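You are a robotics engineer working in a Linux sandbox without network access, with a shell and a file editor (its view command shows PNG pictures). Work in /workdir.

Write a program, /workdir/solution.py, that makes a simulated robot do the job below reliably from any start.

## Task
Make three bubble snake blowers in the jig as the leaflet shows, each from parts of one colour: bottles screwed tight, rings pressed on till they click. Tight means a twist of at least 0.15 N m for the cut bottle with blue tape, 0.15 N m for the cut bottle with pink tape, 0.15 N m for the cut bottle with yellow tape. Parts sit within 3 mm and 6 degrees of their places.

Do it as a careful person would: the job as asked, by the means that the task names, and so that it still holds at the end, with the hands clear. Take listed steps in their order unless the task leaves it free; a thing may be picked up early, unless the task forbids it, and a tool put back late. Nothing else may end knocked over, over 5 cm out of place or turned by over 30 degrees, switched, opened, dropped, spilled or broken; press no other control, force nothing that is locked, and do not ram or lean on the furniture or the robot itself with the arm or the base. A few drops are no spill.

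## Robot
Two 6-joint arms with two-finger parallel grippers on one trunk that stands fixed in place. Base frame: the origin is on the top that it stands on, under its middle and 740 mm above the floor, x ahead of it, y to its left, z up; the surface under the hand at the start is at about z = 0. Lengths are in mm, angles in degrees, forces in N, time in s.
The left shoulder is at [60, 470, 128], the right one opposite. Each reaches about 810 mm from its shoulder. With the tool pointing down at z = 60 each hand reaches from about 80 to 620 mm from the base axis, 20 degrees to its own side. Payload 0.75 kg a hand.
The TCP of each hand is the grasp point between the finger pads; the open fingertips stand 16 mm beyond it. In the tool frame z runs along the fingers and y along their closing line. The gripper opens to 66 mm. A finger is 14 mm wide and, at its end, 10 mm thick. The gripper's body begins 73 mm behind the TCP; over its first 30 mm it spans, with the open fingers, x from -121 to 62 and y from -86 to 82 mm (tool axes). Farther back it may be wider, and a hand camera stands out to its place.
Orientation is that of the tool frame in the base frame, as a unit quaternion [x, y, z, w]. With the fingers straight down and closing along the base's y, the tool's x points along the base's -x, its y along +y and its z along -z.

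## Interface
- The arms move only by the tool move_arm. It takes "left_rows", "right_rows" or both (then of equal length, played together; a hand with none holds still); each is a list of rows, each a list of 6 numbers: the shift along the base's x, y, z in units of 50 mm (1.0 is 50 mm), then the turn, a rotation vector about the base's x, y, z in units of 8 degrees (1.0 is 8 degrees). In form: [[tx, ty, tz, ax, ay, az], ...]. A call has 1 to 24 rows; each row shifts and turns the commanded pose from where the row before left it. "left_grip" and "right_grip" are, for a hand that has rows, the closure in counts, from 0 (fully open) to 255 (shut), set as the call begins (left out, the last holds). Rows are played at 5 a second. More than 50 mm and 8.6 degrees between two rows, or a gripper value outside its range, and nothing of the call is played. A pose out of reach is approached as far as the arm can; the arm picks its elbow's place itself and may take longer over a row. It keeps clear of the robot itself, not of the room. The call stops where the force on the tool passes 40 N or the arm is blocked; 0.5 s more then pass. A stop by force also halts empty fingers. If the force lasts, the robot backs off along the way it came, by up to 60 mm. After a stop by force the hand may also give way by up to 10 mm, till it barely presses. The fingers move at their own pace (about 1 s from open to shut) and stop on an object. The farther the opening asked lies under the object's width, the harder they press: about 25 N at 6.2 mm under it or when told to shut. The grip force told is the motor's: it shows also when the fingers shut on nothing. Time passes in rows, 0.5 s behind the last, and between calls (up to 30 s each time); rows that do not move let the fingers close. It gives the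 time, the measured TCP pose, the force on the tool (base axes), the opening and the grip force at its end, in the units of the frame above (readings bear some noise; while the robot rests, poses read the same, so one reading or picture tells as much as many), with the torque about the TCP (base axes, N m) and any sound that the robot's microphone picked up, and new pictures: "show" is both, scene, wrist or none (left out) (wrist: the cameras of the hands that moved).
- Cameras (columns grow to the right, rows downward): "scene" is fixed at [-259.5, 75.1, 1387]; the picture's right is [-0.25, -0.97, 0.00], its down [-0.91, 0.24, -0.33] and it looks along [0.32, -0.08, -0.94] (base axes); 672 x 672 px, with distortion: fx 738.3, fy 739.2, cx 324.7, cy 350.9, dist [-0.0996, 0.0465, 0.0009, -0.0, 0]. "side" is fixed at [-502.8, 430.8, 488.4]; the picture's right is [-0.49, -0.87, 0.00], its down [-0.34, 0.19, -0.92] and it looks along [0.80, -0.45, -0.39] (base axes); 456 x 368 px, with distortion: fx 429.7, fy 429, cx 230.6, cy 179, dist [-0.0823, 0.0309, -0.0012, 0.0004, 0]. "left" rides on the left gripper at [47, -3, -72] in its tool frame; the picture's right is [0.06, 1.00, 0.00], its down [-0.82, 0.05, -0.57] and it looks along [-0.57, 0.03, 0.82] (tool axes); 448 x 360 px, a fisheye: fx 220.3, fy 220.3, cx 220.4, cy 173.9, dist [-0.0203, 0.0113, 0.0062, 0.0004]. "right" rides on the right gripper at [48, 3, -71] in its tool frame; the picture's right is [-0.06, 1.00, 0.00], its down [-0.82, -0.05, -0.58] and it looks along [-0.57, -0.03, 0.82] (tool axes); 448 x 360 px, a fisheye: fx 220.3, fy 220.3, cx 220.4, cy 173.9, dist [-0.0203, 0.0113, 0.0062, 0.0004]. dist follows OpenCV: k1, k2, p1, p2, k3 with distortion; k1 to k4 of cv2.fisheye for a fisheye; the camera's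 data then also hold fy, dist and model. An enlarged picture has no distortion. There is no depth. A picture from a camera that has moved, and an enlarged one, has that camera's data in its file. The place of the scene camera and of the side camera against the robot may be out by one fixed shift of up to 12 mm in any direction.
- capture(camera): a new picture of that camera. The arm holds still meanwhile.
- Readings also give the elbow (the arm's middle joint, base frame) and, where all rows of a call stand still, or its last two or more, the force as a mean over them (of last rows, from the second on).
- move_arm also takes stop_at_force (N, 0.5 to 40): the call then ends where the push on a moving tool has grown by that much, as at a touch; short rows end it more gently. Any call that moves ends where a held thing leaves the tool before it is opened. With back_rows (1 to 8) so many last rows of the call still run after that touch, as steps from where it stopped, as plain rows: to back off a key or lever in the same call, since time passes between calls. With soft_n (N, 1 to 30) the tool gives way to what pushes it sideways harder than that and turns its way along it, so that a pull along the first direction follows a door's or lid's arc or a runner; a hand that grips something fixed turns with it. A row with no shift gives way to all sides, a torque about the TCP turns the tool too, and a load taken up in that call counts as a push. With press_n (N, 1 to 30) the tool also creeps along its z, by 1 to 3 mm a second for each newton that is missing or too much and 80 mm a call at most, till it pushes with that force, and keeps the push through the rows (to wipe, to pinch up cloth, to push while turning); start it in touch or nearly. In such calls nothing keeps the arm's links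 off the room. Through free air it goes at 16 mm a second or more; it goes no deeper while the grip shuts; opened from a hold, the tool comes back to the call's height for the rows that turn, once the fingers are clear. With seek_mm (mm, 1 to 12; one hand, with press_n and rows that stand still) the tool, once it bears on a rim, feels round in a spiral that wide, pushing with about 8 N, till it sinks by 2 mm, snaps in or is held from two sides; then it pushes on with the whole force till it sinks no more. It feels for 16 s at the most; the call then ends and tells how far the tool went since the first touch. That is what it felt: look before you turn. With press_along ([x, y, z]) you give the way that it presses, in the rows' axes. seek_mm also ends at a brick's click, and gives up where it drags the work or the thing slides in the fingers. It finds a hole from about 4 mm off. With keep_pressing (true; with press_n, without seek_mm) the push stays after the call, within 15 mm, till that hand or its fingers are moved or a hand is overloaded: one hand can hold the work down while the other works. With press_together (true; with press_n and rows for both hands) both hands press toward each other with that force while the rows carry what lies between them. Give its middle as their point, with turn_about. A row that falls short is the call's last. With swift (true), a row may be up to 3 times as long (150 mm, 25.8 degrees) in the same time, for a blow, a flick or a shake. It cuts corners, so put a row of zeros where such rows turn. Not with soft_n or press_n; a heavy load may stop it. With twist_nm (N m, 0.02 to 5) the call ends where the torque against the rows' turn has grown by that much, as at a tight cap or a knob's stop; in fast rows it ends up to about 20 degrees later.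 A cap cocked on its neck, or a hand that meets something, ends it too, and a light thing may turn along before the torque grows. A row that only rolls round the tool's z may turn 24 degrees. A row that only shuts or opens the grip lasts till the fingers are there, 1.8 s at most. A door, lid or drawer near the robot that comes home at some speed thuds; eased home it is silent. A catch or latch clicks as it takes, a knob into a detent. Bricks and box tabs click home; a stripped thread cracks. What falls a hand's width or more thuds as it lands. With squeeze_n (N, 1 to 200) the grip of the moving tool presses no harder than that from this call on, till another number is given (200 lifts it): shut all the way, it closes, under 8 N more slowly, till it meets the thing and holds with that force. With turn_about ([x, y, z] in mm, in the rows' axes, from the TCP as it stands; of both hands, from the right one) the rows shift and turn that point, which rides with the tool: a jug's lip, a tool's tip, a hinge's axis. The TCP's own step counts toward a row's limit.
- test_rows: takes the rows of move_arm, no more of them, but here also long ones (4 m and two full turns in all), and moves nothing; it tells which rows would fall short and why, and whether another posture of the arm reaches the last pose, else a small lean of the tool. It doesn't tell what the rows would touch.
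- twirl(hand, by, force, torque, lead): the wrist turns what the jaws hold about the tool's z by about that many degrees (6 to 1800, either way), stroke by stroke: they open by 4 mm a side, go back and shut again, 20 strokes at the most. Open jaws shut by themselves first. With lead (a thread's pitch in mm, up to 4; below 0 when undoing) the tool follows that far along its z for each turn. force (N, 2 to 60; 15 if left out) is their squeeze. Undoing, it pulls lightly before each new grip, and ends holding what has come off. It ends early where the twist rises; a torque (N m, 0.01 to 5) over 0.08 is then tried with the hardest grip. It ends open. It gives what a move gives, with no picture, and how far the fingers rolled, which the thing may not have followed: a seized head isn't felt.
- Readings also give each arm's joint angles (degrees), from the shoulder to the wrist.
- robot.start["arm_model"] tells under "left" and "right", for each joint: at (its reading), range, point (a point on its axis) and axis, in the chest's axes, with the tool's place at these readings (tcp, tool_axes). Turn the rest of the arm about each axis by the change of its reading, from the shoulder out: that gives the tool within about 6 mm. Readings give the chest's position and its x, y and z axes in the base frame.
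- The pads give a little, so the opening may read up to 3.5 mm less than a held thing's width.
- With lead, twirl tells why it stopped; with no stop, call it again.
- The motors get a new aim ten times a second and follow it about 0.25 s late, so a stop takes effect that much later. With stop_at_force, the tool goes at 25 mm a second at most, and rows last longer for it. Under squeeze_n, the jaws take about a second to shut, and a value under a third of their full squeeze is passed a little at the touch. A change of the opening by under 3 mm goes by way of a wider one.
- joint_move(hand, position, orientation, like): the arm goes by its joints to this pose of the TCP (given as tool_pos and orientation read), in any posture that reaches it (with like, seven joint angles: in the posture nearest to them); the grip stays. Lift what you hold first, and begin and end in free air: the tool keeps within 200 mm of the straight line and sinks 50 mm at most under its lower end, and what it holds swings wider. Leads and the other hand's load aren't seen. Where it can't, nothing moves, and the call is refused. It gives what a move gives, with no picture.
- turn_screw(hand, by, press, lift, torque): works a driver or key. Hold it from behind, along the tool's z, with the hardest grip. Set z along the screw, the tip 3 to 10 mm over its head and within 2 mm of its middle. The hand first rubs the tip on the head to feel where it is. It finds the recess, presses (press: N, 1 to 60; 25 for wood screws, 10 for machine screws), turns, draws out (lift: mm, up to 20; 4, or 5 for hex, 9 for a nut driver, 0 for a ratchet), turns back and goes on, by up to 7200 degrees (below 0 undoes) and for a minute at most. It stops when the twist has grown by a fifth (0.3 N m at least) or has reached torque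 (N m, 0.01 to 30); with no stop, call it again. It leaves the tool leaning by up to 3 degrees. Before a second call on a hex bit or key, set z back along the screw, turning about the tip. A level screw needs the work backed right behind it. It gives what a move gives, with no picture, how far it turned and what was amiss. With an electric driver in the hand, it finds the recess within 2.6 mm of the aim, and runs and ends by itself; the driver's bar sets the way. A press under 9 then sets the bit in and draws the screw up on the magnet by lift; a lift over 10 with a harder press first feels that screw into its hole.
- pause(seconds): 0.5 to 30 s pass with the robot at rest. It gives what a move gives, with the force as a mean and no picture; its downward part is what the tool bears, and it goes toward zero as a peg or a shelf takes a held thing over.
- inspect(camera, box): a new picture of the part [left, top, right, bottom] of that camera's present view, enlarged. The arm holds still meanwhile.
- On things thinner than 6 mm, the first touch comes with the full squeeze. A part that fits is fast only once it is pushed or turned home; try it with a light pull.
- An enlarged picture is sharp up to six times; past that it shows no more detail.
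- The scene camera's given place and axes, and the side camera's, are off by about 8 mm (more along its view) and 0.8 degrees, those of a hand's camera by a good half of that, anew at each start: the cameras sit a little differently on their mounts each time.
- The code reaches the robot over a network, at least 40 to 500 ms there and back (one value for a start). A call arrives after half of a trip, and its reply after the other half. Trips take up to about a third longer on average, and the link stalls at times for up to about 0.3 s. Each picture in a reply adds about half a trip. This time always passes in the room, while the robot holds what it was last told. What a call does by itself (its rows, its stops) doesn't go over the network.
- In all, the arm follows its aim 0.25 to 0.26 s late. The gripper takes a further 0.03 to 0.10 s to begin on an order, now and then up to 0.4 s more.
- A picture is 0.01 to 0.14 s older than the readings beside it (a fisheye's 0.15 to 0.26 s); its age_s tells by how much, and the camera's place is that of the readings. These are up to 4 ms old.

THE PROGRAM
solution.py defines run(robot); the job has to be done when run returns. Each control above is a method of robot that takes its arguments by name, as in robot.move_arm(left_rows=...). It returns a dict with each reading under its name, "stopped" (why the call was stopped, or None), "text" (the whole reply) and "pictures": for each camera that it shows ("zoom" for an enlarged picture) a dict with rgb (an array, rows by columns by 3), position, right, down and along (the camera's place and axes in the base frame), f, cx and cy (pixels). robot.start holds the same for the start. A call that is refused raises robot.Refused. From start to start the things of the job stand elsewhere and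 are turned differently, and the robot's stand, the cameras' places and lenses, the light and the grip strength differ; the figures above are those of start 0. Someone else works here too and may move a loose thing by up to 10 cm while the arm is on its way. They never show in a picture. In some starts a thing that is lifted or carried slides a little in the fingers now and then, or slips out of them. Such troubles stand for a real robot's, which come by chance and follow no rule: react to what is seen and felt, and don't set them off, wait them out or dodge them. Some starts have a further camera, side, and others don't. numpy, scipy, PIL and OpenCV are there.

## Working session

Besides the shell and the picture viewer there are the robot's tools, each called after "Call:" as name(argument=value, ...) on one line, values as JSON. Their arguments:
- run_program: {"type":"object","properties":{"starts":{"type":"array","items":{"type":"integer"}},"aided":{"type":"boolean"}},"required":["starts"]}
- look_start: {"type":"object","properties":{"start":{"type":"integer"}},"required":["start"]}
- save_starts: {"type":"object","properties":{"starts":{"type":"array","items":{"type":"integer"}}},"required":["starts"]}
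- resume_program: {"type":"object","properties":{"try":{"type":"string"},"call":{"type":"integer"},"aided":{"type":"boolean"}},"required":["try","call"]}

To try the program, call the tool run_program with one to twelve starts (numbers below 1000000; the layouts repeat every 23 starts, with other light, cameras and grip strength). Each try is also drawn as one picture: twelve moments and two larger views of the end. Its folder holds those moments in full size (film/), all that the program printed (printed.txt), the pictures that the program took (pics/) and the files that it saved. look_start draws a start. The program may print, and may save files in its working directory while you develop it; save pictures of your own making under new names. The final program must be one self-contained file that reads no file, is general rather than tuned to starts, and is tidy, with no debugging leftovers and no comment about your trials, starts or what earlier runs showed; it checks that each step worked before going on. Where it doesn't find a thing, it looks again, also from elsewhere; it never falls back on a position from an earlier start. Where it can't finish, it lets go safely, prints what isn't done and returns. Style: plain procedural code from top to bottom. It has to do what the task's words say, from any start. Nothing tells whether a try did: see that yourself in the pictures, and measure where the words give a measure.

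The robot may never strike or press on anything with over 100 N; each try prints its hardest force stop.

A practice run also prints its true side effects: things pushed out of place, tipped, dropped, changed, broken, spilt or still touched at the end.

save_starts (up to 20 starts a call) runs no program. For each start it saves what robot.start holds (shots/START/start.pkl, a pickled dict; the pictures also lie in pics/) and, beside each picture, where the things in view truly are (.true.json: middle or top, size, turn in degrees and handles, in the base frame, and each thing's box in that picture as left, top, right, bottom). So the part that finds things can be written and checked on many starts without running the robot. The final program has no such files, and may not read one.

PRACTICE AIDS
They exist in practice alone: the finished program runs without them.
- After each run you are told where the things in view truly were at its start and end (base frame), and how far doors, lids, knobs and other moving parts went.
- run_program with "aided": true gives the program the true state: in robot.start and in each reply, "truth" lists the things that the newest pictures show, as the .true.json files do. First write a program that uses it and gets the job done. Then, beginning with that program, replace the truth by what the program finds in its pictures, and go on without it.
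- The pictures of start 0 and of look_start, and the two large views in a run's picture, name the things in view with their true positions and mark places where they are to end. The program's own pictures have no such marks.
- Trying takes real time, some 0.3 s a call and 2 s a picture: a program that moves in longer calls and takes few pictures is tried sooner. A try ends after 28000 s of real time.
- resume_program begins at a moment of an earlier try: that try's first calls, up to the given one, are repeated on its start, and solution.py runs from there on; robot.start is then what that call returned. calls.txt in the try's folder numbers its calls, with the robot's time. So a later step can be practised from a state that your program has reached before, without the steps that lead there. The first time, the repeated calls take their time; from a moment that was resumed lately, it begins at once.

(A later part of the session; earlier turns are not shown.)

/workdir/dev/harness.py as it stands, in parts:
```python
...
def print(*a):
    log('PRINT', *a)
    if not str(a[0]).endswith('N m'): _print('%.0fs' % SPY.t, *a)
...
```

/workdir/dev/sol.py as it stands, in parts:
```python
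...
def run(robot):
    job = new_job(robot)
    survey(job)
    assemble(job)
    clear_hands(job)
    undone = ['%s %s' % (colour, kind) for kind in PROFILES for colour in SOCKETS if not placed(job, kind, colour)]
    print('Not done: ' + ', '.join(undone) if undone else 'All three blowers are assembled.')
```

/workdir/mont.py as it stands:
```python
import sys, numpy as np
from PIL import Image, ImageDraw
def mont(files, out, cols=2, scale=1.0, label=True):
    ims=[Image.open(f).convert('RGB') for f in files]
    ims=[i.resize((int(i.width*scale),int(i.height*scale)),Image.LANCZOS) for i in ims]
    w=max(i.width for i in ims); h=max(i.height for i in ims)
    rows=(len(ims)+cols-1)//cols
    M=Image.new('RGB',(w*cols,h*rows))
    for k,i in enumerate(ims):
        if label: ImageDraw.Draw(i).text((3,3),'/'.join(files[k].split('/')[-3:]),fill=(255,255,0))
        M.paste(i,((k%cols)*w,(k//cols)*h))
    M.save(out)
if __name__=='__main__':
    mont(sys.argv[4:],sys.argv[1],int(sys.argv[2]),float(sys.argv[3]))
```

```bash
cd /workdir && cat src/f_motion.py
```

```text
# ---------------------------------------------------------------- keeping clear of things

LIMITS = np.array([[-165, -95, 20, -160, 8, -160], [165, 62, 150, 160, 121, 160]])
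LEVERS = np.array([8, 8, 7, 2.5, 3.5, 2])  # about how far the hand moves for a degree of each joint
# boxes round the hand as x, |y| and z ranges in the tool frame; the y of a finger counts from its inner face
FINGER_BOXES = np.array([[-4, 10, 0, 10, 0, 16], [-10, 17, 0, 15, -20, 0], [-19, 25, 0, 22, -42, -20], [-28, 31, 0, 28, -73, -42]])
BODY_BOXES = np.array([[-28, 28, 0, 86, -103, -73], [20, 63, 0, 16, -103, -70], [-121, -28, 0, 25, -142, -93],
                       [-36, 36, 0, 42, -230, -100]])


def skin(profile, step, margin=0.):
    """Points (x, y, z, margin) on the surface of a round body with an outline of (z, radius)."""
    outline = np.array([(profile[0][0], 0), *profile, (profile[-1][0], 0)], float)
    rings = [p for a, b in zip(outline, outline[1:]) for p in np.linspace(a, b, int(norm(b - a) / step) + 1, endpoint=False)]
    points = np.vstack([circle(radius, z, int(2 * np.pi * radius / step) + 1) for z, radius in rings])
    return np.c_[points, np.full(len(points), margin)]


def slab(low, high, step, margin=0.):
    """Points (x, y, z, margin) on the top and the sides of the solid between two oblongs."""
    faces = [high] + [[low[i], low[i - 1], high[i - 1], high[i]] for i in range(4)]
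    points = []
    for a, b, c, d in faces:
        across = int(norm(b - a) / step) + 2
        points.append(np.linspace(np.linspace(a, b, across), np.linspace(d, c, across), int(norm(d - a) / step) + 2).reshape(-1, 3))
    return np.c_[np.vstack(points), np.full(len(np.vstack(points)), margin)]


def moved(T, points):
    return np.c_[apply(T, points[:, :3]), points[:, 3]]


SKINS = {kind: skin(profile, 8) for kind, profile in PROFILES.items()}
ROBOT_SKIN = np.vstack([skin([(0, 52), (60, 48), (62, 34), (95, 34)], 14, 5),
                        moved(pose(rot([0, -14, 0]), [0, 0, 80]), skin([(0, 20), (500, 20)], 20, 14))] +
                       [moved(shift(60, y), skin([(0, 102), (79, 102), (80, 55), (165, 55)], 14, 8))
                        for y in (-SHOULDER[1], SHOULDER[1])])


def furniture_skin(job):
    sockets = [moved(shift(x), skin([(12, 28), (41.2, 28)], 8)) for x in SOCKETS.values()]
    pegs = [moved(shift(*peg['axis']), skin([(14, 8), (34, 8)], 8)) for peg in PEG_BOARD[1:]]
    return np.vstack([ROBOT_SKIN, moved(job['leaflet'], slab(LEAFLET[0]['low'], LEAFLET[0]['high'], 18, 7)),
                      moved(job['jig'], np.vstack([slab(JIG[0]['low'], JIG[0]['high'], 10, 1)] + sockets)),
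                      moved(job['peg board'], np.vstack([slab(PEG_BOARD[0]['low'], PEG_BOARD[0]['high'], 10, 1)] + pegs))])


def obstacles(job, *leave_out):
    return np.vstack([job['furniture']] + [moved(thing['T'], SKINS[thing['part'][0]]) for thing in job['things']
                                           if not any(thing is other for other in leave_out)])


def hand_room(tool, width, points):
    """The distance from the hand, open to width, to the nearest of the points or to the table."""
    boxes = np.vstack([FINGER_BOXES + np.array([0, 0, 1, 1, 0, 0]) * width / 2, BODY_BOXES])
    centres, halves = (boxes[:, 1::2] + boxes[:, ::2]) / 2, (boxes[:, 1::2] - boxes[:, ::2]) / 2
    up = tool[2, :3] * [1, -np.sign(tool[2, 1]), 1]
    table = (tool[2, 3] + centres @ up - halves @ np.abs(up)).min() + 5
    P = (points[:, :3] - tool[:3, 3]) @ tool[:3, :3]
    P[:, 1] = np.abs(P[:, 1])
    near = (P[:, 1] < 120) & (np.abs(P[:, 0] + 30) < 125) & (np.abs(P[:, 2] + 105) < 155)
    gaps = np.maximum(np.abs(P[near, None] - centres) - halves, 0)
    return min(table, (np.sqrt((gaps * gaps).sum(-1).min(1)) - points[near, 3]).min(initial=30))


def body_room(T, length, radius, points):
    """The distance from a cylinder along T's z to the nearest of the points."""
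    P = (points[:, :3] - T[:3, 3]) @ T[:3, :3]
    side = np.maximum(np.hypot(P[:, 0], P[:, 1]) - radius, 0)
    return (np.hypot(side, np.maximum(np.abs(P[:, 2] - length / 2) - length / 2, 0)) - points[:, 3]).min(initial=1e3)


def part_room(kind, T, points):
    return body_room(T, height_of(kind), radius_of(kind), points)


def arm_room(hand, q, width, points):
    """The least room round the hand and the forearm, the arm's own upper arm included."""
    upper, fore, tool = links(hand, q)
    own = np.c_[apply(upper, np.linspace(UP * 40, UP * 220, 7)), np.full(7, 32)]
    return min(hand_room(tool, width, np.vstack([points, own])), body_room(fore, FOREARM, 32, points[points[:, 2] > 60]))


def joints_for(arm, T):
    """The true joint angles that put the TCP at T, or None where the arm can't take them."""
    q = inverse(arm['hand'], T @ shift(*-tcp_offset(arm)))
    return q if q is not None and (q > LIMITS[0]).all() and (q < LIMITS[1]).all() else None


def tcp_offset(arm):
    return apply(arm['on_tool'] @ arm['mount'], arm['tcp']) if 'tcp' in arm else np.zeros(3)


def tool_of(arm):
    """Where the tool truly is."""
    return forward(arm['hand'], arm['q']) @ shift(*tcp_offset(arm))


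def home_of(hand):
    return inverse(hand, pointing([270, 480 * SIDE[hand], 250]))


def between(a, b, step):
    return np.linspace(a, b, int(norm((b - a) * LEVERS) / step) + 2)[1:]


def other_arm(job, arm):
    return next(other for other in job['arms'].values() if other is not arm)


def room_gauge(job, arm):
    """A function that gives, for joint angles, the room round an arm and round what it holds."""
    hand, held, other = arm['hand'], arm['held'], other_arm(job, arm)
    _, fore, tool = links(other['hand'], other['q'])
    points = np.vstack([obstacles(job, held), np.c_[apply(fore, np.linspace(0 * UP, FOREARM * UP, 6)), np.full(6, 50)],
                        np.c_[apply(tool, [[0, 0, -20], [-20, 0, -110]]), [70, 115]]])

    def room(q):
        gap = arm_room(hand, q, arm['width'], points)
        if held:
            T = forward(hand, q) @ arm['grip']
            gap = min(gap, part_room(held['part'][0], T, points), lowest(held['part'][0], T))
        return gap
    return room


def waypoints(arm, ends):
    """Joint angles to go by: over both ends of a move, and high over the table."""
    hand, nodes = arm['hand'], [home_of(arm['hand'])]
    for q, rise, share in itertools.product(ends, (35, 90, 170), (0, .12, .3)):
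        T = forward(hand, q)
        inward = (SHOULDER * [1, SIDE[hand], 1] - T[:3, 3]) * [share, share, 0]
        nodes.append(joints_for(arm, shift(*inward + UP * rise) @ T))
    nodes += [q - [0, angle, 0, 0, 0, 0] for q in ends for angle in (5, 12, 24) if q[1] - angle > LIMITS[0, 1]]
    nodes += [joints_for(arm, pointing([x, y * SIDE[hand], 300], heading * SIDE[hand], 15))
              for x, y, heading in itertools.product((180, 330), (120, 300), (-130, -50, 30))]
    return [q for q in nodes if q is not None]


def shortest(nodes, clear):
    """The hops of the shortest clear way from the first of the nodes to the second, or None."""
    cost, checked = norm((nodes[:, None] - nodes) * LEVERS, axis=-1) + 30, set()
    while True:
        length, before = dijkstra(cost, indices=1, return_predecessors=True)
        if np.isinf(length[0]):
            return None
        hops, node = [], 0
        while node != 1:
            hops.append((node, before[node]))
            node = before[node]
        for a, b in hops:
            if (a, b) not in checked and not all(clear(q) for q in between(nodes[a], nodes[b], 20)):
                cost[a, b] = cost[b, a] = np.inf
                break
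            checked.add((a, b))
        else:
            return [(nodes[a], nodes[b]) for a, b in hops]


def route(job, arm, goal):
    """Joint angles that lead to the goal with room for the arm and for what it holds."""
    room = room_gauge(job, arm)
    ends = [(q, room(q)) for q in (arm['q'], goal)]
    for wanted in (22, 12, 5):
        def clear(q):
            return room(q) > min(wanted, *(gap - 2 + wanted / 180 * norm((q - end) * LEVERS) for end, gap in ends))

        hops = shortest(np.array([arm['q'], goal, *filter(clear, waypoints(arm, (arm['q'], goal)))]), clear)
        if hops:
            return [q for a, b in hops for q in between(a, b, 30 if arm['held'] else 42)]
    raise RuntimeError('no free way for the %s arm' % arm['hand'])


# ---------------------------------------------------------------- moving

STILL = [0.] * 6
FRICTION = 8


def play_at(q):
    """How far each joint's aim runs ahead of the joint when it moves; the shoulder's grows with its load."""
    return np.array([.12, np.clip(.47 + .013 * q[1], .3, .95), .45, .05, .08, .1])


def take_reading(job, reply):
    for hand, arm in job['arms'].items():
        arm.update(reply=reply, q=read_joints(reply, hand) + arm['offsets'], width=reply[hand + '_gripper_width'])
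        if arm['held']:
            arm['held']['T'] = tool_of(arm) @ arm['grip']


def push_of(arm):
    """How hard the tool bears on what is under it; friction alone shows as up to FRICTION."""
    return arm['reply'][arm['hand'] + '_contact_force'][2]


def rows_for(arm, path):
    """Rows that lead the joints along a path, taking up each joint's play where it turns round."""
    rows, q = [], arm['q']
    for target in path:
        play = play_at(q)
        lead = np.where(np.abs(target - q) > .08, np.sign(target - q) * play, np.clip(arm['lead'], -play, play))
        A, B = (forward(arm['hand'], aim - arm['offsets']) for aim in (q + arm['lead'], target + lead))
        row = np.r_[(B[:3, 3] - A[:3, 3]) / 50, rotvec(B[:3, :3] @ A[:3, :3].T) / 8]
        count = int(max(norm(row[:3]), norm(row[3:])) / .98) + 1
        rows += [(row / count).tolist()] * count
        q, arm['lead'] = target, lead
    return rows


def drive(job, paths, show=False, touching=False, **options):
    """Play a path of joint angles for each hand named; gives the last reply.

    In free air, a miss is made up for in later moves. In touch it is not, so the push stays bounded."""
    arms = [job['arms'][hand] for hand in paths]
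    rows = {arm['hand'] + '_rows': rows_for(arm, paths[arm['hand']]) for arm in arms}
    count = max(1, max(map(len, rows.values())) + 2 * show)
    for first in range(0, count, 24):
        last = min(first + 24, count)
        reply = job['robot'].move_arm(**{key: (value + [STILL] * count)[first:last] for key, value in rows.items()},
                                      show='wrist' if show and last == count else 'none', **options)
        job['heard'] += str(reply.get('heard') or '')
        if reply['stopped']:
            break
    goals = [(paths[arm['hand']] or [arm['q']])[-1] for arm in arms]
    take_reading(job, reply)
    for arm, goal in zip(arms, goals):
        limit = 0 if reply['stopped'] else np.inf if touching or push_of(arm) > FRICTION else play_at(goal)
        arm['lead'] = np.clip(arm['lead'] + goal - arm['q'], -limit, limit)
    if reply['stopped'] and 'torque' not in reply['stopped']:
        job['upset'] = True
        raise RuntimeError(reply['stopped'])
    return reply


def reaching(arm, T):
    """The joint angles for a tool pose; where that would stretch the arm, the tool leans a little."""
    axis = unit(np.cross(UP, SHOULDER * [1, SIDE[arm['hand']], 1] - T[:3, 3]))
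    for angle in range(12):
        q = inverse(arm['hand'], nudge(T, np.r_[0, 0, 0, angle * axis], T[:3, 3]) @ shift(*-tcp_offset(arm)))
        if q is not None and q[2] > 18:
            return q
    raise RuntimeError('out of reach of the %s arm' % arm['hand'])


def line_to(arm, goal, step):
    """Joint angles along the straight line from the tool's pose to the goal."""
    start = tool_of(arm)
    way = np.r_[goal[:3, 3] - start[:3, 3], rotvec(goal[:3, :3] @ start[:3, :3].T)]
    count = int(max(norm(way[:3]), 2 * norm(way[3:])) / step) + 1
    return [reaching(arm, nudge(start, way * k / count, start[:3, 3])) for k in range(1, count + 1)]


def glide(job, arm, goal, step=10., **options):
    return drive(job, {arm['hand']: line_to(arm, goal, step)}, **options)


def settle(job, arm, goal, point=(0, 0, 0), within=.8):
    """Come down in ever shorter steps till a point that rides with the tool is where the goal puts it.

    The hand turns back up only where it is far too low, which keeps the joints' play taken up.
    Where it meets something on the way, it stays just above that."""
    for _ in range(9):
        miss = apply(tool_of(arm), point) - apply(goal, point)
        twist = norm(rotvec(goal[:3, :3] @ tool_of(arm)[:3, :3].T))
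        if push_of(arm) > FRICTION:
            goal = shift(z=max(0, miss[2] + 1.5)) @ goal
            glide(job, arm, goal, 7)
        elif miss[2] < -max(3, 2.5 * within):
            glide(job, arm, shift(z=10) @ goal, 7)
        elif max(norm(miss[:2]), twist / 1.2, miss[2] / 1.3) < within:
            return
        else:
            glide(job, arm, shift(z=min(miss[2], .25 * miss[2])) @ goal, 7)


def travel(job, arm, goal, **options):
    """Go by a free way to the tool pose or the joint angles goal.

    The arm sags on its way, so it goes with its shoulder raised and comes down most of that at the end."""
    q = goal if np.ndim(goal) == 1 else reaching(arm, goal)
    path, shoulder = route(job, arm, q), np.eye(6)[1]
    if len(path) > 3:
        drive(job, {arm['hand']: [point - min(2, .7 * k) * shoulder for k, point in enumerate(path, 1)]})
        path = between(arm['q'], q, 12)
    return drive(job, {arm['hand']: [point - .4 * shoulder for point in path]}, **options)


def vantage(job, arm, tool, pivot):
    """A tool pose to look from: leaned about the pivot as far as the reach calls for, and raised till it has room."""
    room, axis = room_gauge(job, arm), unit(np.cross(UP, SHOULDER * [1, SIDE[arm['hand']], 1] - pivot))
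    for rise, angle in itertools.product(range(0, 140, 15), range(0, 50, 4)):
        q = joints_for(arm, nudge(tool, np.r_[rise * UP, angle * axis], pivot))
        if q is not None and q[2] > 35 and room(q) > 12:
            return q
    raise RuntimeError('no place for the %s hand to look from' % arm['hand'])


def set_fingers(job, arm, width, squeeze=200, **options):
    counts = int(np.clip(round(255 * (1 - width / 66)), 0, 255))
    return drive(job, {arm['hand']: []}, touching=True, squeeze_n=squeeze, **{arm['hand'] + '_grip': counts}, **options)


def look(job, arm, reply=None):
    """The hand camera's view: from a reply that holds its picture, or else a new one."""
    if not (reply and arm['hand'] in (reply.get('pictures') or ())):
        reply = job['robot'].capture(camera=arm['hand'])
    view = hand_view(arm, arm['reply'], reply['pictures'][arm['hand']])
    if 'tcp' in arm:
        arm['on_tool'] = view['on_tool']
        mask_fingers(arm, view)
    return view
```

```bash
cd /workdir && cat src/g_plan.py; python3 mont.py tmp/m.png 4 0.9 runs/031_start44/pics/00[1247]_left.png runs/031_start44/pics/00[1247]_right.png; cat runs/031_start44/pics/001_left.json | head -c 600; cat dev/x7.py
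```

```text
# ---------------------------------------------------------------- choosing hands, grasps and resting places

TILTS = [0, 15, -15, 30, -30, 45, -45, 60, -60, 75, 90, 105, 120, 135]  # of the hand against the part's axis
GRIP_HEIGHTS = {'mouthpiece': 41, 'valve': 22, 'bottle': 96, 'hood': 11, 'ring': 7.5}
GRIPS = {kind: [(height, tilt) for tilt in TILTS] for kind, height in GRIP_HEIGHTS.items()}
GRIPS['bottle'] = [(height, tilt) for tilt in TILTS for height in (96, 68, 8) if height > 8 or tilt >= 90]
TELLING_TILTS = {'mouthpiece': 30, 'valve': 0}  # below these, the camera looks too nearly along the part to see it lean
RISES = {'mouthpiece': 48, 'valve': 40, 'bottle': 42, 'hood': 36, 'ring': 36}  # straight way down to a part or a place
BEARERS = {'valve': 'mouthpiece', 'bottle': 'mouthpiece', 'hood': 'bottle', 'ring': 'hood'}
SEATS = {'mouthpiece': 12.6, 'valve': 30, 'bottle': 31.7, 'hood': 96, 'ring': 11}  # above the origin of the bearer
PADS = np.array([3.2, 0, 11])  # in the tool frame
HEADINGS = np.arange(0, 360, 20)
NO_MOVE = dict(cost=np.inf)


def part_for(kind, colour):
    return kind, 'orange' if kind == 'valve' else colour


def placed(job, kind, colour):
    """The part of a kind that sits in the blower of a colour, or None."""
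    return next((thing for thing in job['things'] if thing['socket'] == colour and thing['part'][0] == kind), None)


def seat_of(job, kind, colour):
    bearer = placed(job, BEARERS.get(kind), colour)
    return (bearer['T'] if bearer else job['jig'] @ shift(SOCKETS[colour])) @ shift(z=SEATS[kind])


def width_at(kind, height):
    return 2 * np.interp(height, *np.array(PROFILES[kind]).T)


def opening_for(width):
    return min(66., width + 18)


def grasp_of(height, tilt, heading):
    """A tool pose in a part's frame, with the middle of the pads on the part's axis."""
    return pointing(UP * height, heading, tilt) @ shift(*-PADS)


def strain(arm, kind, width, tool, points):
    """How awkward it is to come straight down to a tool pose with open fingers; infinite where it can't be done."""
    if tool[2, 2] > -.2 or abs(tool[2, 1]) > .45:
        return np.inf
    path = [joints_for(arm, shift(z=rise) @ tool) for rise in (RISES[kind], 0, RISES[kind] / 2)]
    if any(q is None for q in path):
        return np.inf
    room = 12.
    for q in path:
        room = min(room, arm_room(arm['hand'], q, opening_for(width), points))
        if room < 1:
            return np.inf
    elbow, (roll, pitch, twist) = min(q[2] for q in path), np.abs(path[1][3:])
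    failures = sum(norm(T[:3, 3] - tool[:3, 3]) < 20 and np.sum(T[:3, :3] * tool[:3, :3]) > 2.85 for T in arm['failed'])
    return (12 / room + (max(0, 60 - elbow) / 12) ** 2 + (roll / 70) ** 2 + (twist / 170) ** 2 + max(0, 25 - pitch) / 10
            + ((180 - lean(tool)) / 30) ** 2 + 20 * tool[2, 1] ** 2 + 4 * failures)


def covered(kind, T, points, margin):
    """Whether any of the points lies in the way of a part that goes straight up from T."""
    P = apply(inv(T), np.vstack([points[:, :3] - UP * rise for rise in range(8, RISES[kind], 8)]))
    return (norm(P[:, :2], axis=1) < np.interp(P[:, 2], *np.array(PROFILES[kind]).T, -99, -99) + margin).any()


def place_for(job, thing, T, socket=None, gone=()):
    """A pose for a thing among the obstacles, with room to remember how awkward its grasps are."""
    stack = [other for other in job['things'] if socket and other['socket'] == socket]
    points = obstacles(job, thing, *stack, *gone)
    blocked = covered(thing['part'][0], T, points[len(job['furniture']):], 5 if socket else -3)
    near = norm(points[:, :2] - T[:2, 3], axis=1) < 170 + 1.2 * points[:, 2]
    return dict(kind=thing['part'][0], T=T, socket=socket, points=points[near], blocked=blocked, strains={})


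def strains_at(place, arm, height, tilt):
    """How awkward each heading of a grasp is. A bottle is screwed in with an upright hand."""
    key, kind = (arm['hand'], height, tilt), place['kind']
    if key not in place['strains']:
        barred = place['blocked'] or place['socket'] and kind == 'bottle' and (tilt, height) != (0, GRIP_HEIGHTS[kind])
        unsure = max(0, TELLING_TILTS.get(kind, tilt) - tilt) / 7 if place['socket'] else 0
        place['strains'][key] = np.full(len(HEADINGS), np.inf) if barred else np.array(
            [strain(arm, kind, width_at(kind, height), place['T'] @ grasp_of(height, tilt, heading), place['points'])
             for heading in HEADINGS]) + abs(height - GRIP_HEIGHTS[kind]) / 50 + unsure
    return place['strains'][key]


def best_move(job, start, goal):
    """The best way for one hand to take a part from one place to another."""
    best, kind, turns = NO_MOVE, start['kind'], HEADINGS - HEADINGS[:, None]
    for (height, tilt), arm in itertools.product(GRIPS[kind], job['arms'].values()):
        if (max(0, abs(tilt) - lean(goal['T'])) / 30) ** 2 + 2 > best['cost']:
            break
        picks = strains_at(start, arm, height, tilt)
        if np.isinf(picks).all():
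            continue
        costs = picks[:, None] + strains_at(goal, arm, height, tilt)
        if kind == 'mouthpiece' and goal['socket']:
            costs[turns % 60 != 0] = np.inf
        i, j = np.unravel_index(costs.argmin(), costs.shape)
        if costs[i, j] < best['cost']:
            best = dict(cost=costs[i, j], arm=arm, grasp=grasp_of(height, tilt, HEADINGS[i]), width=width_at(kind, height),
                        goal=goal['T'] @ spin(turns[i, j]), socket=goal['socket'])
    return best


def cheapest(moves):
    return min(moves, key=lambda move: move['cost'], default=NO_MOVE)


def best_way(job, start, goal, *stops):
    """The first move and the whole cost of the best way that calls at no more than one place of each list of stops."""
    best = best_move(job, start, goal)
    for place in stops[0] if stops and best['cost'] > 10 else []:
        move = best_move(job, start, place)
        if move['cost'] + 4 < best['cost']:
            best = cheapest([best, dict(move, cost=move['cost'] + 2 + best_way(job, place, goal, *stops[1:])['cost'])])
    return best


def free_spots(job, kind):
    """Free spots on the table, some that suit each hand and some that suit both."""
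    spots, points = mesh(np.arange(120, 481, 15), np.arange(-420, 421, 15)).reshape(-1, 2), obstacles(job)
    room = cKDTree(points[points[:, 2] < 200, :2]).query(spots)[0] - radius_of(kind)
    left, right = (norm(spots - SHOULDER[:2] * [1, s], axis=1) for s in SIDE.values())
    for reach, count in ((np.maximum(left, right), 3), (np.abs(left - 350), 2), (np.abs(right - 350), 2)):
        score = np.where(room > 18, reach - 2 * np.minimum(room, 70), np.inf)
        for _ in range(count):
            if np.isfinite(score.min()):
                spot = spots[score.argmin()]
                score[norm(spots - spot, axis=1) < 70] = np.inf
                yield spot


def resting_places(job, thing):
    """Free places where a thing can stand, and free places where it can lie."""
    kind, points = thing['part'][0], obstacles(job, thing)
    spots = list(free_spots(job, kind))
    lying = [on_table(kind, rot([0, 0, yaw]) @ rot([0, LYING[kind], 0]), spot)
             for spot in spots[-4:] for yaw in range(0, 360, 60) if kind in LYING]
    return ([place_for(job, thing, shift(*spot)) for spot in spots],
            [place_for(job, thing, T) for T in lying if part_room(kind, T, points) > 15])


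def least_strain(job, place):
    best = np.inf
    for (height, tilt), arm in itertools.product(GRIPS[place['kind']], job['arms'].values()):
        if best > 6:
            best = min(best, strains_at(place, arm, height, tilt).min())
    return best


def gap_to(thing, point):
    """The distance, seen from above, from a point to a thing."""
    return norm(apply(thing['T'], SKINS[thing['part'][0]][:, :3])[:, :2] - point[:2], axis=1).min()


def hindrance(job, thing, place, waiting):
    """The loose thing that had better be cleared away from a place, if any."""
    middle, awkward = centre_of(dict(thing, T=place['T'])), least_strain(job, place)
    near = sorted((other for other in job['things'] if not other['socket'] and gap_to(other, middle) < 120
                   and not any(other is one for one in (thing, *waiting))), key=lambda other: gap_to(other, middle))
    for count, other in enumerate(near[:4] if awkward > 6 else [], 1):
        if least_strain(job, place_for(job, thing, place['T'], place['socket'], near[:count])) + 4 < awkward:
            return other
    return None


def ends_for(job, thing, colour):
    """The place of a thing and, with a colour, its seat in that blower."""
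    start = place_for(job, thing, thing['T'])
    return [start, place_for(job, thing, seat_of(job, thing['part'][0], colour), colour)] if colour else [start]


def next_move(job, thing, colour=None, waiting=()):
    """The move that gets a thing nearer to the blower of a colour or, with no colour, out of the way."""
    ends, best = ends_for(job, thing, colour), NO_MOVE
    for place in ends if len(waiting) < 2 else []:
        other = hindrance(job, thing, place, waiting)
        move = next_move(job, other, None, (*waiting, thing)) if other else NO_MOVE
        if move['cost'] < 40:
            return dict(move, cost=move['cost'] + 8)
    standing, lying = resting_places(job, thing)
    for stops in ([standing], [lying + standing, standing]):
        if best['cost'] > 25 and colour:
            best = best_way(job, *ends, *stops)
        elif best['cost'] > 25:
            best = cheapest(best_move(job, *ends, place) for place in stops[0])
    return dict(best, thing=thing)


def plan(job, steps):
    """The next move toward one of the steps: to a blower, to a better place, or clearing the way."""
    pairs = [(thing, colour) for kind, colour in steps for thing in job['things']
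             if thing['part'] == part_for(kind, colour) and not thing['socket']]
    best = cheapest(dict(best_move(job, *ends_for(job, *pair)), thing=pair[0]) for pair in pairs)
    for pair in pairs:
        if best['cost'] > (10 if best.get('socket') else 25):
            best = cheapest([best, next_move(job, *pair)])
    return best


{"position": [324.9, 491.3, 304.7], "right": [-0.9926, 0.1212, 0.0124], "down": [0.106, 0.8097, 0.5773], "along": [0.0599, 0.5742, -0.8165], "f": 220.3, "cx": 220.4, "cy": 173.9, "fy": 220.3, "dist": [-0.0203, 0.0113, 0.0062, 0.0004], "model": "fisheye", "age_s": 0.204}from map import *
def unpack(v):
    return dict(v,cache={},rgb=cv2.imdecode(v['rgb'],1),blind=cv2.imdecode(v['blind'],0).astype(np.float32)/255)
def overlay(v,shapes):
    im=v['rgb'][...,::-1].copy()
    for shape,T in shapes:
        P=apply(T,visible_edges(shape,apply(inv(T),eye_of(v)),4)[0]); P=P[(P-eye_of(v))@v['T'][:3,2]>5]
        for p in project(v,P):
            if np.abs(p).max()<2000: cv2.circle(im,(int(p[0]*16),int(p[1]*16)),9,(0,255,0),-1,cv2.LINE_AA,4)
    return im
if __name__=='__main__':
    job=job_ck('025_start8'); views=[unpack(v) for v in pickle.load(open('/workdir/runs/025_start8/find0009.pkl','rb'))[0]]
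    print(job['leaflet'][:3,3],bearing(job['leaflet'][:3,0]))
    ims=[overlay(v,[(LEAFLET,job['leaflet'])]) for v in views]
    cv2.imwrite('/workdir/tmp/a.png',np.vstack([np.hstack([ims[i] for i in r]) for r in ((1,2,3),(4,5,6))]))
```

View /workdir/tmp/m.png

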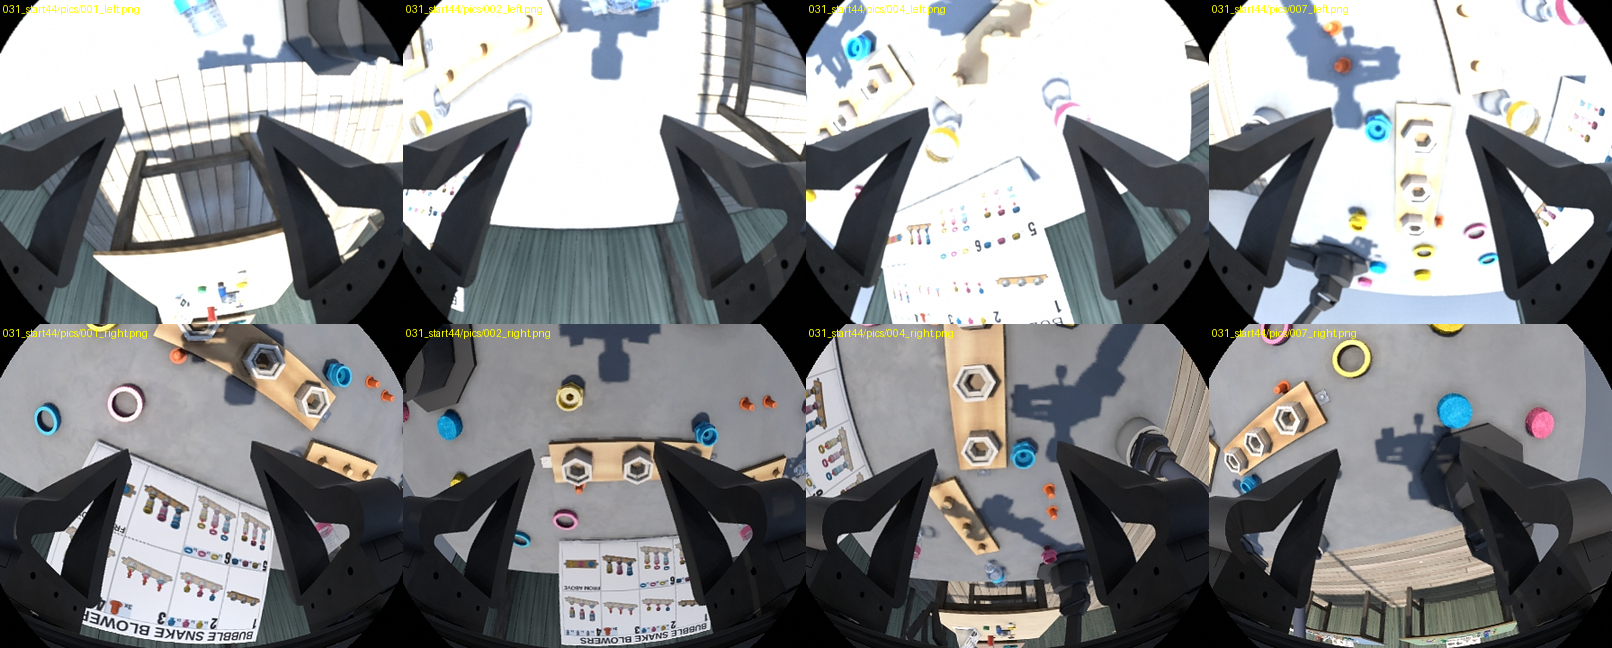

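```bash
cd /workdir && cat > dev/expo.py <<'E'
import glob,cv2,numpy as np,sys
for d in sorted(glob.glob('/workdir/shots/*'),key=lambda s:int(s.split('/')[-1])):
    out=[]
    for c in ('left','right','scene'):
        f=glob.glob(d+f'/pics/*{c}.png')
        im=cv2.imread(f[0]); 
        r=im[10:110,120:330] if c!='scene' else im[250:400,200:450]
        out.append('%s med %3d sat %.2f'%(c,np.median(r),(r.min(-1)>248).mean()))
    print(d.split('/')[-1],*out)
E
python3 dev/expo.py; python3 - <<'E'
import glob,cv2,numpy as np
for c in ('left','right'):
  print(c,[ (f[-14:-4].split('/')[-1][:3], int(np.median(cv2.imread(f)[10:110,120:330])),int(np.median(cv2.imread(f)[180:230,20:100]))) for f in sorted(glob.glob(f'/workdir/runs/031_start44/pics/*{c}.png'))[:22]])
E
```

```text
0 left med 125 sat 0.00 right med 111 sat 0.00 scene med 107 sat 0.00
1 left med 131 sat 0.00 right med 126 sat 0.00 scene med 130 sat 0.00
2 left med 120 sat 0.00 right med 139 sat 0.00 scene med  76 sat 0.00
3 left med 157 sat 0.00 right med 163 sat 0.00 scene med 153 sat 0.00
4 left med 151 sat 0.02 right med 165 sat 0.02 scene med 137 sat 0.01
5 left med 142 sat 0.01 right med 118 sat 0.00 scene med 120 sat 0.00
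6 left med 121 sat 0.00 right med 170 sat 0.02 scene med 152 sat 0.01
7 left med 152 sat 0.01 right med 153 sat 0.02 scene med 146 sat 0.01
8 left med 163 sat 0.00 right med 137 sat 0.00 scene med 123 sat 0.00
9 left med 126 sat 0.00 right med 140 sat 0.00 scene med 148 sat 0.00
10 left med 139 sat 0.00 right med 128 sat 0.00 scene med 129 sat 0.00
11 left med 173 sat 0.00 right med 163 sat 0.00 scene med 168 sat 0.00
12 left med 137 sat 0.00 right med 123 sat 0.00 scene med 129 sat 0.00
13 left med 118 sat 0.00 right med 129 sat 0.00 scene med 139 sat 0.00
14 left med 129 sat 0.00 right med 137 sat 0.00 scene med 134 sat 0.00
15 left med 133 sat 0.00 right med 135 sat 0.00 scene med 101 sat 0.00
16 left med 177 sat 0.01 right med 149 sat 0.00 scene med 155 sat 0.00
17 left med 179 sat 0.00 right med 166 sat 0.02 scene med 154 sat 0.00
18 left med 134 sat 0.00 right med 128 sat 0.00 scene med 143 sat 0.00
19 left med 147 sat 0.00 right med 142 sat 0.00 scene med 138 sat 0.00
20 left med 141 sat 0.00 right med 123 sat 0.00 scene med 133 sat 0.00
21 left med 158 sat 0.00 right med 171 sat 0.04 scene med 162 sat 0.00
22 left med 141 sat 0.00 right med 151 sat 0.00 scene med 160 sat 0.00
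23 left med 164 sat 0.00 right med 157 sat 0.00 scene med 180 sat 0.02
24 left med 140 sat 0.01 right med 133 sat 0.00 scene med 105 sat 0.00
25 left med 164 sat 0.02 right med 155 sat 0.00 scene med 157 sat 0.00
26 left med 115 sat 0.00 right med 140 sat 0.00 scene med 136 sat 0.00
27 left med 103 sat 0.00 right med 124 sat 0.00 scene med 124 sat 0.00
28 left med  94 sat 0.00 right med 133 sat 0.00 scene med 126 sat 0.00
29 left med 181 sat 0.03 right med 162 sat 0.02 scene med 132 sat 0.00
30 left med 141 sat 0.01 right med 133 sat 0.00 scene med 128 sat 0.00
31 left med 160 sat 0.00 right med 149 sat 0.00 scene med 150 sat 0.00
32 left med 110 sat 0.00 right med 115 sat 0.00 scene med 112 sat 0.00
33 left med 147 sat 0.00 right med 141 sat 0.00 scene med 150 sat 0.00
34 left med 144 sat 0.00 right med 157 sat 0.00 scene med 190 sat 0.01
35 left med 154 sat 0.00 right med 144 sat 0.00 scene med 145 sat 0.00
36 left med 135 sat 0.00 right med 140 sat 0.00 scene med 117 sat 0.00
37 left med 107 sat 0.00 right med 115 sat 0.00 scene med 117 sat 0.00
38 left med 151 sat 0.01 right med 145 sat 0.00 scene med 122 sat 0.00
39 left med 153 sat 0.00 right med 179 sat 0.02 scene med 116 sat 0.00
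left [('000', 254, 55), ('001', 255, 50), ('002', 254, 55), ('004', 254, 55), ('005', 255, 52), ('007', 254, 54), ('010', 254, 48), ('011', 251, 47), ('015', 254, 48), ('017', 254, 56), ('018', 254, 57), ('020', 254, 56), ('023', 255, 55), ('024', 254, 55), ('028', 255, 56), ('031', 255, 51), ('033', 254, 48), ('034', 238, 42), ('036', 255, 55), ('037', 254, 55), ('040', 255, 55), ('041', 255, 56)]
right [('000', 151, 32), ('001', 166, 33), ('002', 145, 29), ('004', 148, 26), ('005', 145, 24), ('007', 165, 32), ('010', 150, 27), ('011', 160, 35), ('015', 142, 30), ('017', 149, 28), ('018', 156, 28), ('020', 161, 30), ('023', 158, 40), ('024', 155, 29), ('028', 165, 31), ('031', 156, 30), ('033', 156, 32), ('034', 156, 28), ('036', 146, 26), ('037', 142, 26), ('040', 154, 28), ('041', 153, 32)]
```

```bash
cd /workdir && python3 mont.py tmp/m.png 4 0.8 runs/031_start44/pics/000_left.png runs/031_start44/pics/000_right.png runs/031_start44/fit0043.jpg runs/031_start44/fit0075.jpg runs/031_start44/fit0086.jpg runs/031_start44/fit0091.jpg runs/031_start44/fit0105.jpg runs/031_start44/fit0131.jpg
```

```text
(no output)
```

View /workdir/tmp/m.png

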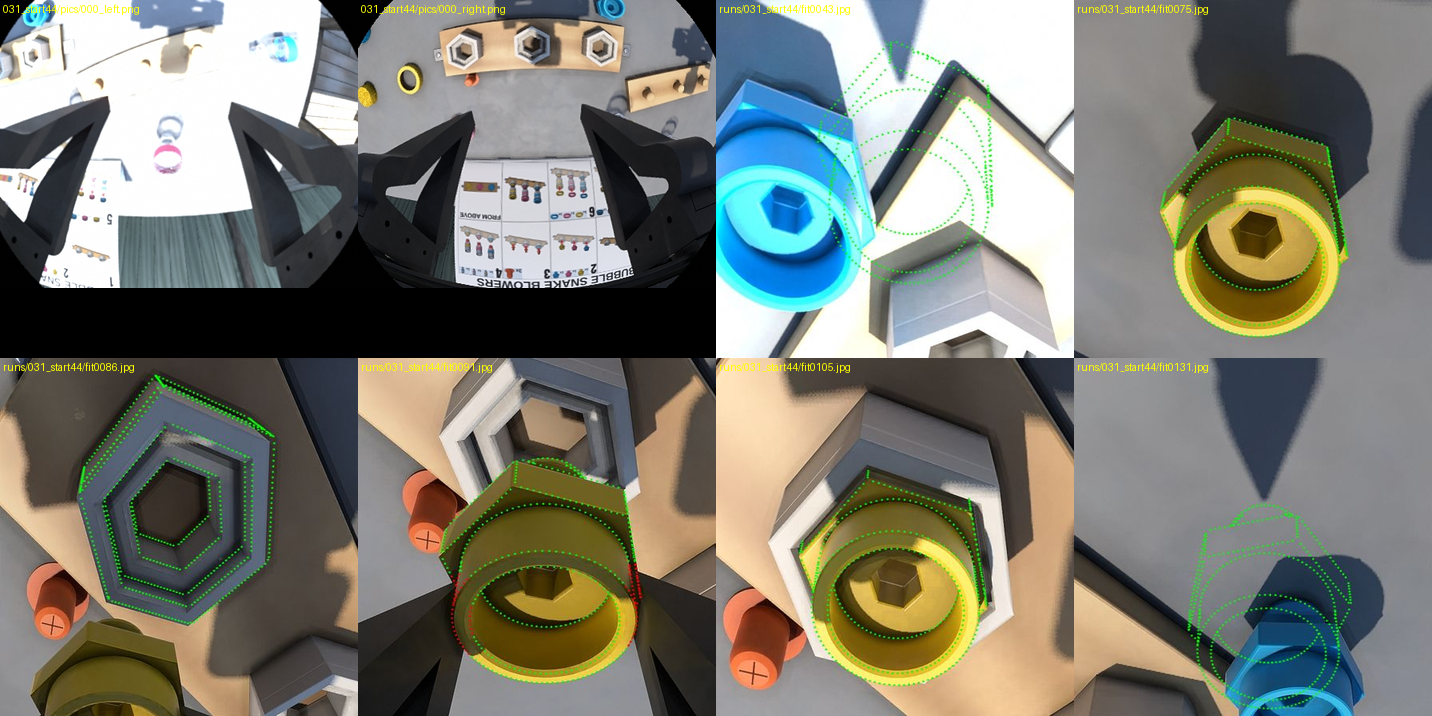

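Call:
save_starts(starts=[40,41,44,45,46,47,48,49,50,51,52,53,54,55,56,57,58,59,60,61])

```text
shots/40: start.pkl, pics/000_scene.true.json, pics/000_right.true.json, pics/000_left.true.json, pics/000_side.true.json
shots/41: start.pkl, pics/000_scene.true.json, pics/000_right.true.json, pics/000_left.true.json, pics/000_side.true.json
shots/44: start.pkl, pics/000_scene.true.json, pics/000_right.true.json, pics/000_left.true.json, pics/000_side.true.json
shots/45: start.pkl, pics/000_scene.true.json, pics/000_right.true.json, pics/000_left.true.json, pics/000_side.true.json
shots/46: start.pkl, pics/000_scene.true.json, pics/000_right.true.json, pics/000_left.true.json, pics/000_side.true.json
shots/47: start.pkl, pics/000_scene.true.json, pics/000_right.true.json, pics/000_left.true.json, pics/000_side.true.json
shots/48: start.pkl, pics/000_scene.true.json, pics/000_right.true.json, pics/000_left.true.json, pics/000_side.true.json
shots/49: start.pkl, pics/000_scene.true.json, pics/000_right.true.json, pics/000_left.true.json, pics/000_side.true.json
shots/50: start.pkl, pics/000_scene.true.json, pics/000_right.true.json, pics/000_left.true.json, pics/000_side.true.json
shots/51: start.pkl, pics/000_scene.true.json, pics/000_right.true.json, pics/000_left.true.json, pics/000_side.true.json
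shots/52: start.pkl, pics/000_scene.true.json, pics/000_right.true.json, pics/000_left.true.json, pics/000_side.true.json
shots/53: start.pkl, pics/000_scene.true.json, pics/000_right.true.json, pics/000_left.true.json, pics/000_side.true.json
shots/54: start.pkl, pics/000_scene.true.json, pics/000_right.true.json, pics/000_left.true.json, pics/000_side.true.json
shots/55: start.pkl, pics/000_scene.true.json, pics/000_right.true.json, pics/000_left.true.json, pics/000_side.true.json
shots/56: start.pkl, pics/000_scene.true.json, pics/000_right.true.json, pics/000_left.true.json, pics/000_side.true.json
shots/57: start.pkl, pics/000_scene.true.json, pics/000_right.true.json, pics/000_left.true.json, pics/000_side.true.json
shots/58: start.pkl, pics/000_scene.true.json, pics/000_right.true.json, pics/000_left.true.json, pics/000_side.true.json
shots/59: start.pkl, pics/000_scene.true.json, pics/000_right.true.json, pics/000_left.true.json, pics/000_side.true.json
shots/60: start.pkl, pics/000_scene.true.json, pics/000_right.true.json, pics/000_left.true.json, pics/000_side.true.json
shots/61: start.pkl, pics/000_scene.true.json, pics/000_right.true.json, pics/000_left.true.json, pics/000_side.true.json
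```

Call:
save_starts(starts=[62,63,64,65,66,67,68,69,70,71,72,73,74,75,76,77,78,79,80,81])

```text
shots/62: start.pkl, pics/000_scene.true.json, pics/000_right.true.json, pics/000_left.true.json, pics/000_side.true.json
shots/63: start.pkl, pics/000_scene.true.json, pics/000_right.true.json, pics/000_left.true.json, pics/000_side.true.json
shots/64: start.pkl, pics/000_scene.true.json, pics/000_right.true.json, pics/000_left.true.json, pics/000_side.true.json
shots/65: start.pkl, pics/000_scene.true.json, pics/000_right.true.json, pics/000_left.true.json, pics/000_side.true.json
shots/66: start.pkl, pics/000_scene.true.json, pics/000_right.true.json, pics/000_left.true.json, pics/000_side.true.json
shots/67: start.pkl, pics/000_scene.true.json, pics/000_right.true.json, pics/000_left.true.json, pics/000_side.true.json
shots/68: start.pkl, pics/000_scene.true.json, pics/000_right.true.json, pics/000_left.true.json, pics/000_side.true.json
shots/69: start.pkl, pics/000_scene.true.json, pics/000_right.true.json, pics/000_left.true.json, pics/000_side.true.json
shots/70: start.pkl, pics/000_scene.true.json, pics/000_right.true.json, pics/000_left.true.json, pics/000_side.true.json
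shots/71: start.pkl, pics/000_scene.true.json, pics/000_right.true.json, pics/000_left.true.json, pics/000_side.true.json
shots/72: start.pkl, pics/000_scene.true.json, pics/000_right.true.json, pics/000_left.true.json, pics/000_side.true.json
shots/73: start.pkl, pics/000_scene.true.json, pics/000_right.true.json, pics/000_left.true.json, pics/000_side.true.json
shots/74: start.pkl, pics/000_scene.true.json, pics/000_right.true.json, pics/000_left.true.json, pics/000_side.true.json
shots/75: start.pkl, pics/000_scene.true.json, pics/000_right.true.json, pics/000_left.true.json, pics/000_side.true.json
shots/76: start.pkl, pics/000_scene.true.json, pics/000_right.true.json, pics/000_left.true.json, pics/000_side.true.json
shots/77: start.pkl, pics/000_scene.true.json, pics/000_right.true.json, pics/000_left.true.json, pics/000_side.true.json
shots/78: start.pkl, pics/000_scene.true.json, pics/000_right.true.json, pics/000_left.true.json, pics/000_side.true.json
shots/79: start.pkl, pics/000_scene.true.json, pics/000_right.true.json, pics/000_left.true.json, pics/000_side.true.json
shots/80: start.pkl, pics/000_scene.true.json, pics/000_right.true.json, pics/000_left.true.json, pics/000_side.true.json
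shots/81: start.pkl, pics/000_scene.true.json, pics/000_right.true.json, pics/000_left.true.json, pics/000_side.true.json
```

Call:
save_starts(starts=[82,83,84,85,86,87,88,89,90,91,92,93,94,95,96,97,98,99,100,101])

```text
shots/82: start.pkl, pics/000_scene.true.json, pics/000_right.true.json, pics/000_left.true.json, pics/000_side.true.json
shots/83: start.pkl, pics/000_scene.true.json, pics/000_right.true.json, pics/000_left.true.json, pics/000_side.true.json
shots/84: start.pkl, pics/000_scene.true.json, pics/000_right.true.json, pics/000_left.true.json, pics/000_side.true.json
shots/85: start.pkl, pics/000_scene.true.json, pics/000_right.true.json, pics/000_left.true.json, pics/000_side.true.json
shots/86: start.pkl, pics/000_scene.true.json, pics/000_right.true.json, pics/000_left.true.json, pics/000_side.true.json
shots/87: start.pkl, pics/000_scene.true.json, pics/000_right.true.json, pics/000_left.true.json, pics/000_side.true.json
shots/88: start.pkl, pics/000_scene.true.json, pics/000_right.true.json, pics/000_left.true.json, pics/000_side.true.json
shots/89: start.pkl, pics/000_scene.true.json, pics/000_right.true.json, pics/000_left.true.json, pics/000_side.true.json
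shots/90: start.pkl, pics/000_scene.true.json, pics/000_right.true.json, pics/000_left.true.json, pics/000_side.true.json
shots/91: start.pkl, pics/000_scene.true.json, pics/000_right.true.json, pics/000_left.true.json, pics/000_side.true.json
shots/92: start.pkl, pics/000_scene.true.json, pics/000_right.true.json, pics/000_left.true.json, pics/000_side.true.json
shots/93: start.pkl, pics/000_scene.true.json, pics/000_right.true.json, pics/000_left.true.json, pics/000_side.true.json
shots/94: start.pkl, pics/000_scene.true.json, pics/000_right.true.json, pics/000_left.true.json, pics/000_side.true.json
shots/95: start.pkl, pics/000_scene.true.json, pics/000_right.true.json, pics/000_left.true.json, pics/000_side.true.json
shots/96: start.pkl, pics/000_scene.true.json, pics/000_right.true.json, pics/000_left.true.json, pics/000_side.true.json
shots/97: start.pkl, pics/000_scene.true.json, pics/000_right.true.json, pics/000_left.true.json, pics/000_side.true.json
shots/98: start.pkl, pics/000_scene.true.json, pics/000_right.true.json, pics/000_left.true.json, pics/000_side.true.json
shots/99: start.pkl, pics/000_scene.true.json, pics/000_right.true.json, pics/000_left.true.json, pics/000_side.true.json
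shots/100: start.pkl, pics/000_scene.true.json, pics/000_right.true.json, pics/000_left.true.json, pics/000_side.true.json
shots/101: start.pkl, pics/000_scene.true.json, pics/000_right.true.json, pics/000_left.true.json, pics/000_side.true.json
```

```bash
cd /workdir && python3 - <<'E'
import glob,cv2,numpy as np
rows=[];ims=[]
for d in sorted(glob.glob('/workdir/shots/*'),key=lambda s:int(s.split('/')[-1])):
    for c in ('left','right'):
        f=glob.glob(d+f'/pics/*{c}.png')[0]; im=cv2.imread(f); r=im[10:110,120:330]
        m=np.median(r.reshape(-1,3),0)
        rows.append((np.median(r),d.split('/')[-1],c,round((r.min(-1)>248).mean(),2),m[::-1].astype(int),f))
rows.sort(key=lambda r:r[0])
for r in rows[:6]+rows[-10:]: print(r[:5])
print(np.percentile([r[0] for r in rows],[1,5,25,50,75,95,99]))
cast=sorted(rows,key=lambda r:r[4][0]/r[4][2])
for r in cast[:4]+cast[-4:]: print(r[:5])
import subprocess
subprocess.run(['python3','mont.py','tmp/m.png','4','0.8']+[r[5] for r in rows[:2]+rows[-6:]+cast[:2]+cast[-2:]])
E
```

```text
(np.float64(94.0), '28', 'left', np.float64(0.0), array([98, 96, 89]))
(np.float64(103.0), '27', 'left', np.float64(0.0), array([111, 108,  94]))
(np.float64(106.0), '61', 'right', np.float64(0.0), array([104, 106, 111]))
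(np.float64(107.0), '37', 'left', np.float64(0.0), array([103, 107, 113]))
(np.float64(108.0), '94', 'left', np.float64(0.0), array([103, 110, 117]))
(np.float64(109.0), '63', 'left', np.float64(0.0), array([109, 110, 109]))
(np.float64(173.0), '11', 'left', np.float64(0.0), array([171, 173, 174]))
(np.float64(173.0), '77', 'left', np.float64(0.0), array([174, 173, 171]))
(np.float64(176.0), '64', 'left', np.float64(0.0), array([174, 176, 179]))
(np.float64(177.0), '16', 'left', np.float64(0.01), array([169, 177, 191]))
(np.float64(178.0), '93', 'left', np.float64(0.04), array([169, 179, 188]))
(np.float64(179.0), '17', 'left', np.float64(0.0), array([179, 181, 177]))
(np.float64(179.0), '39', 'right', np.float64(0.02), array([173, 183, 188]))
(np.float64(179.0), '46', 'right', np.float64(0.04), array([185, 181, 168]))
(np.float64(181.0), '29', 'left', np.float64(0.03), array([173, 182, 199]))
(np.float64(254.0), '44', 'left', np.float64(0.71), array([254, 255, 254]))
[105.97 110.95 128.75 139.   151.   172.05 179.02]
(np.float64(142.0), '85', 'right', np.float64(0.0), array([127, 143, 161]))
(np.float64(137.0), '12', 'left', np.float64(0.0), array([123, 137, 148]))
(np.float64(120.0), '65', 'left', np.float64(0.0), array([115, 122, 135]))
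(np.float64(133.0), '15', 'left', np.float64(0.0), array([127, 134, 149]))
(np.float64(140.0), '77', 'right', np.float64(0.0), array([153, 150, 125]))
(np.float64(133.0), '54', 'right', np.float64(0.0), array([148, 137, 119]))
(np.float64(120.0), '2', 'left', np.float64(0.0), array([136, 126, 106]))
(np.float64(111.0), '0', 'right', np.float64(0.0), array([129, 120,  95]))
```

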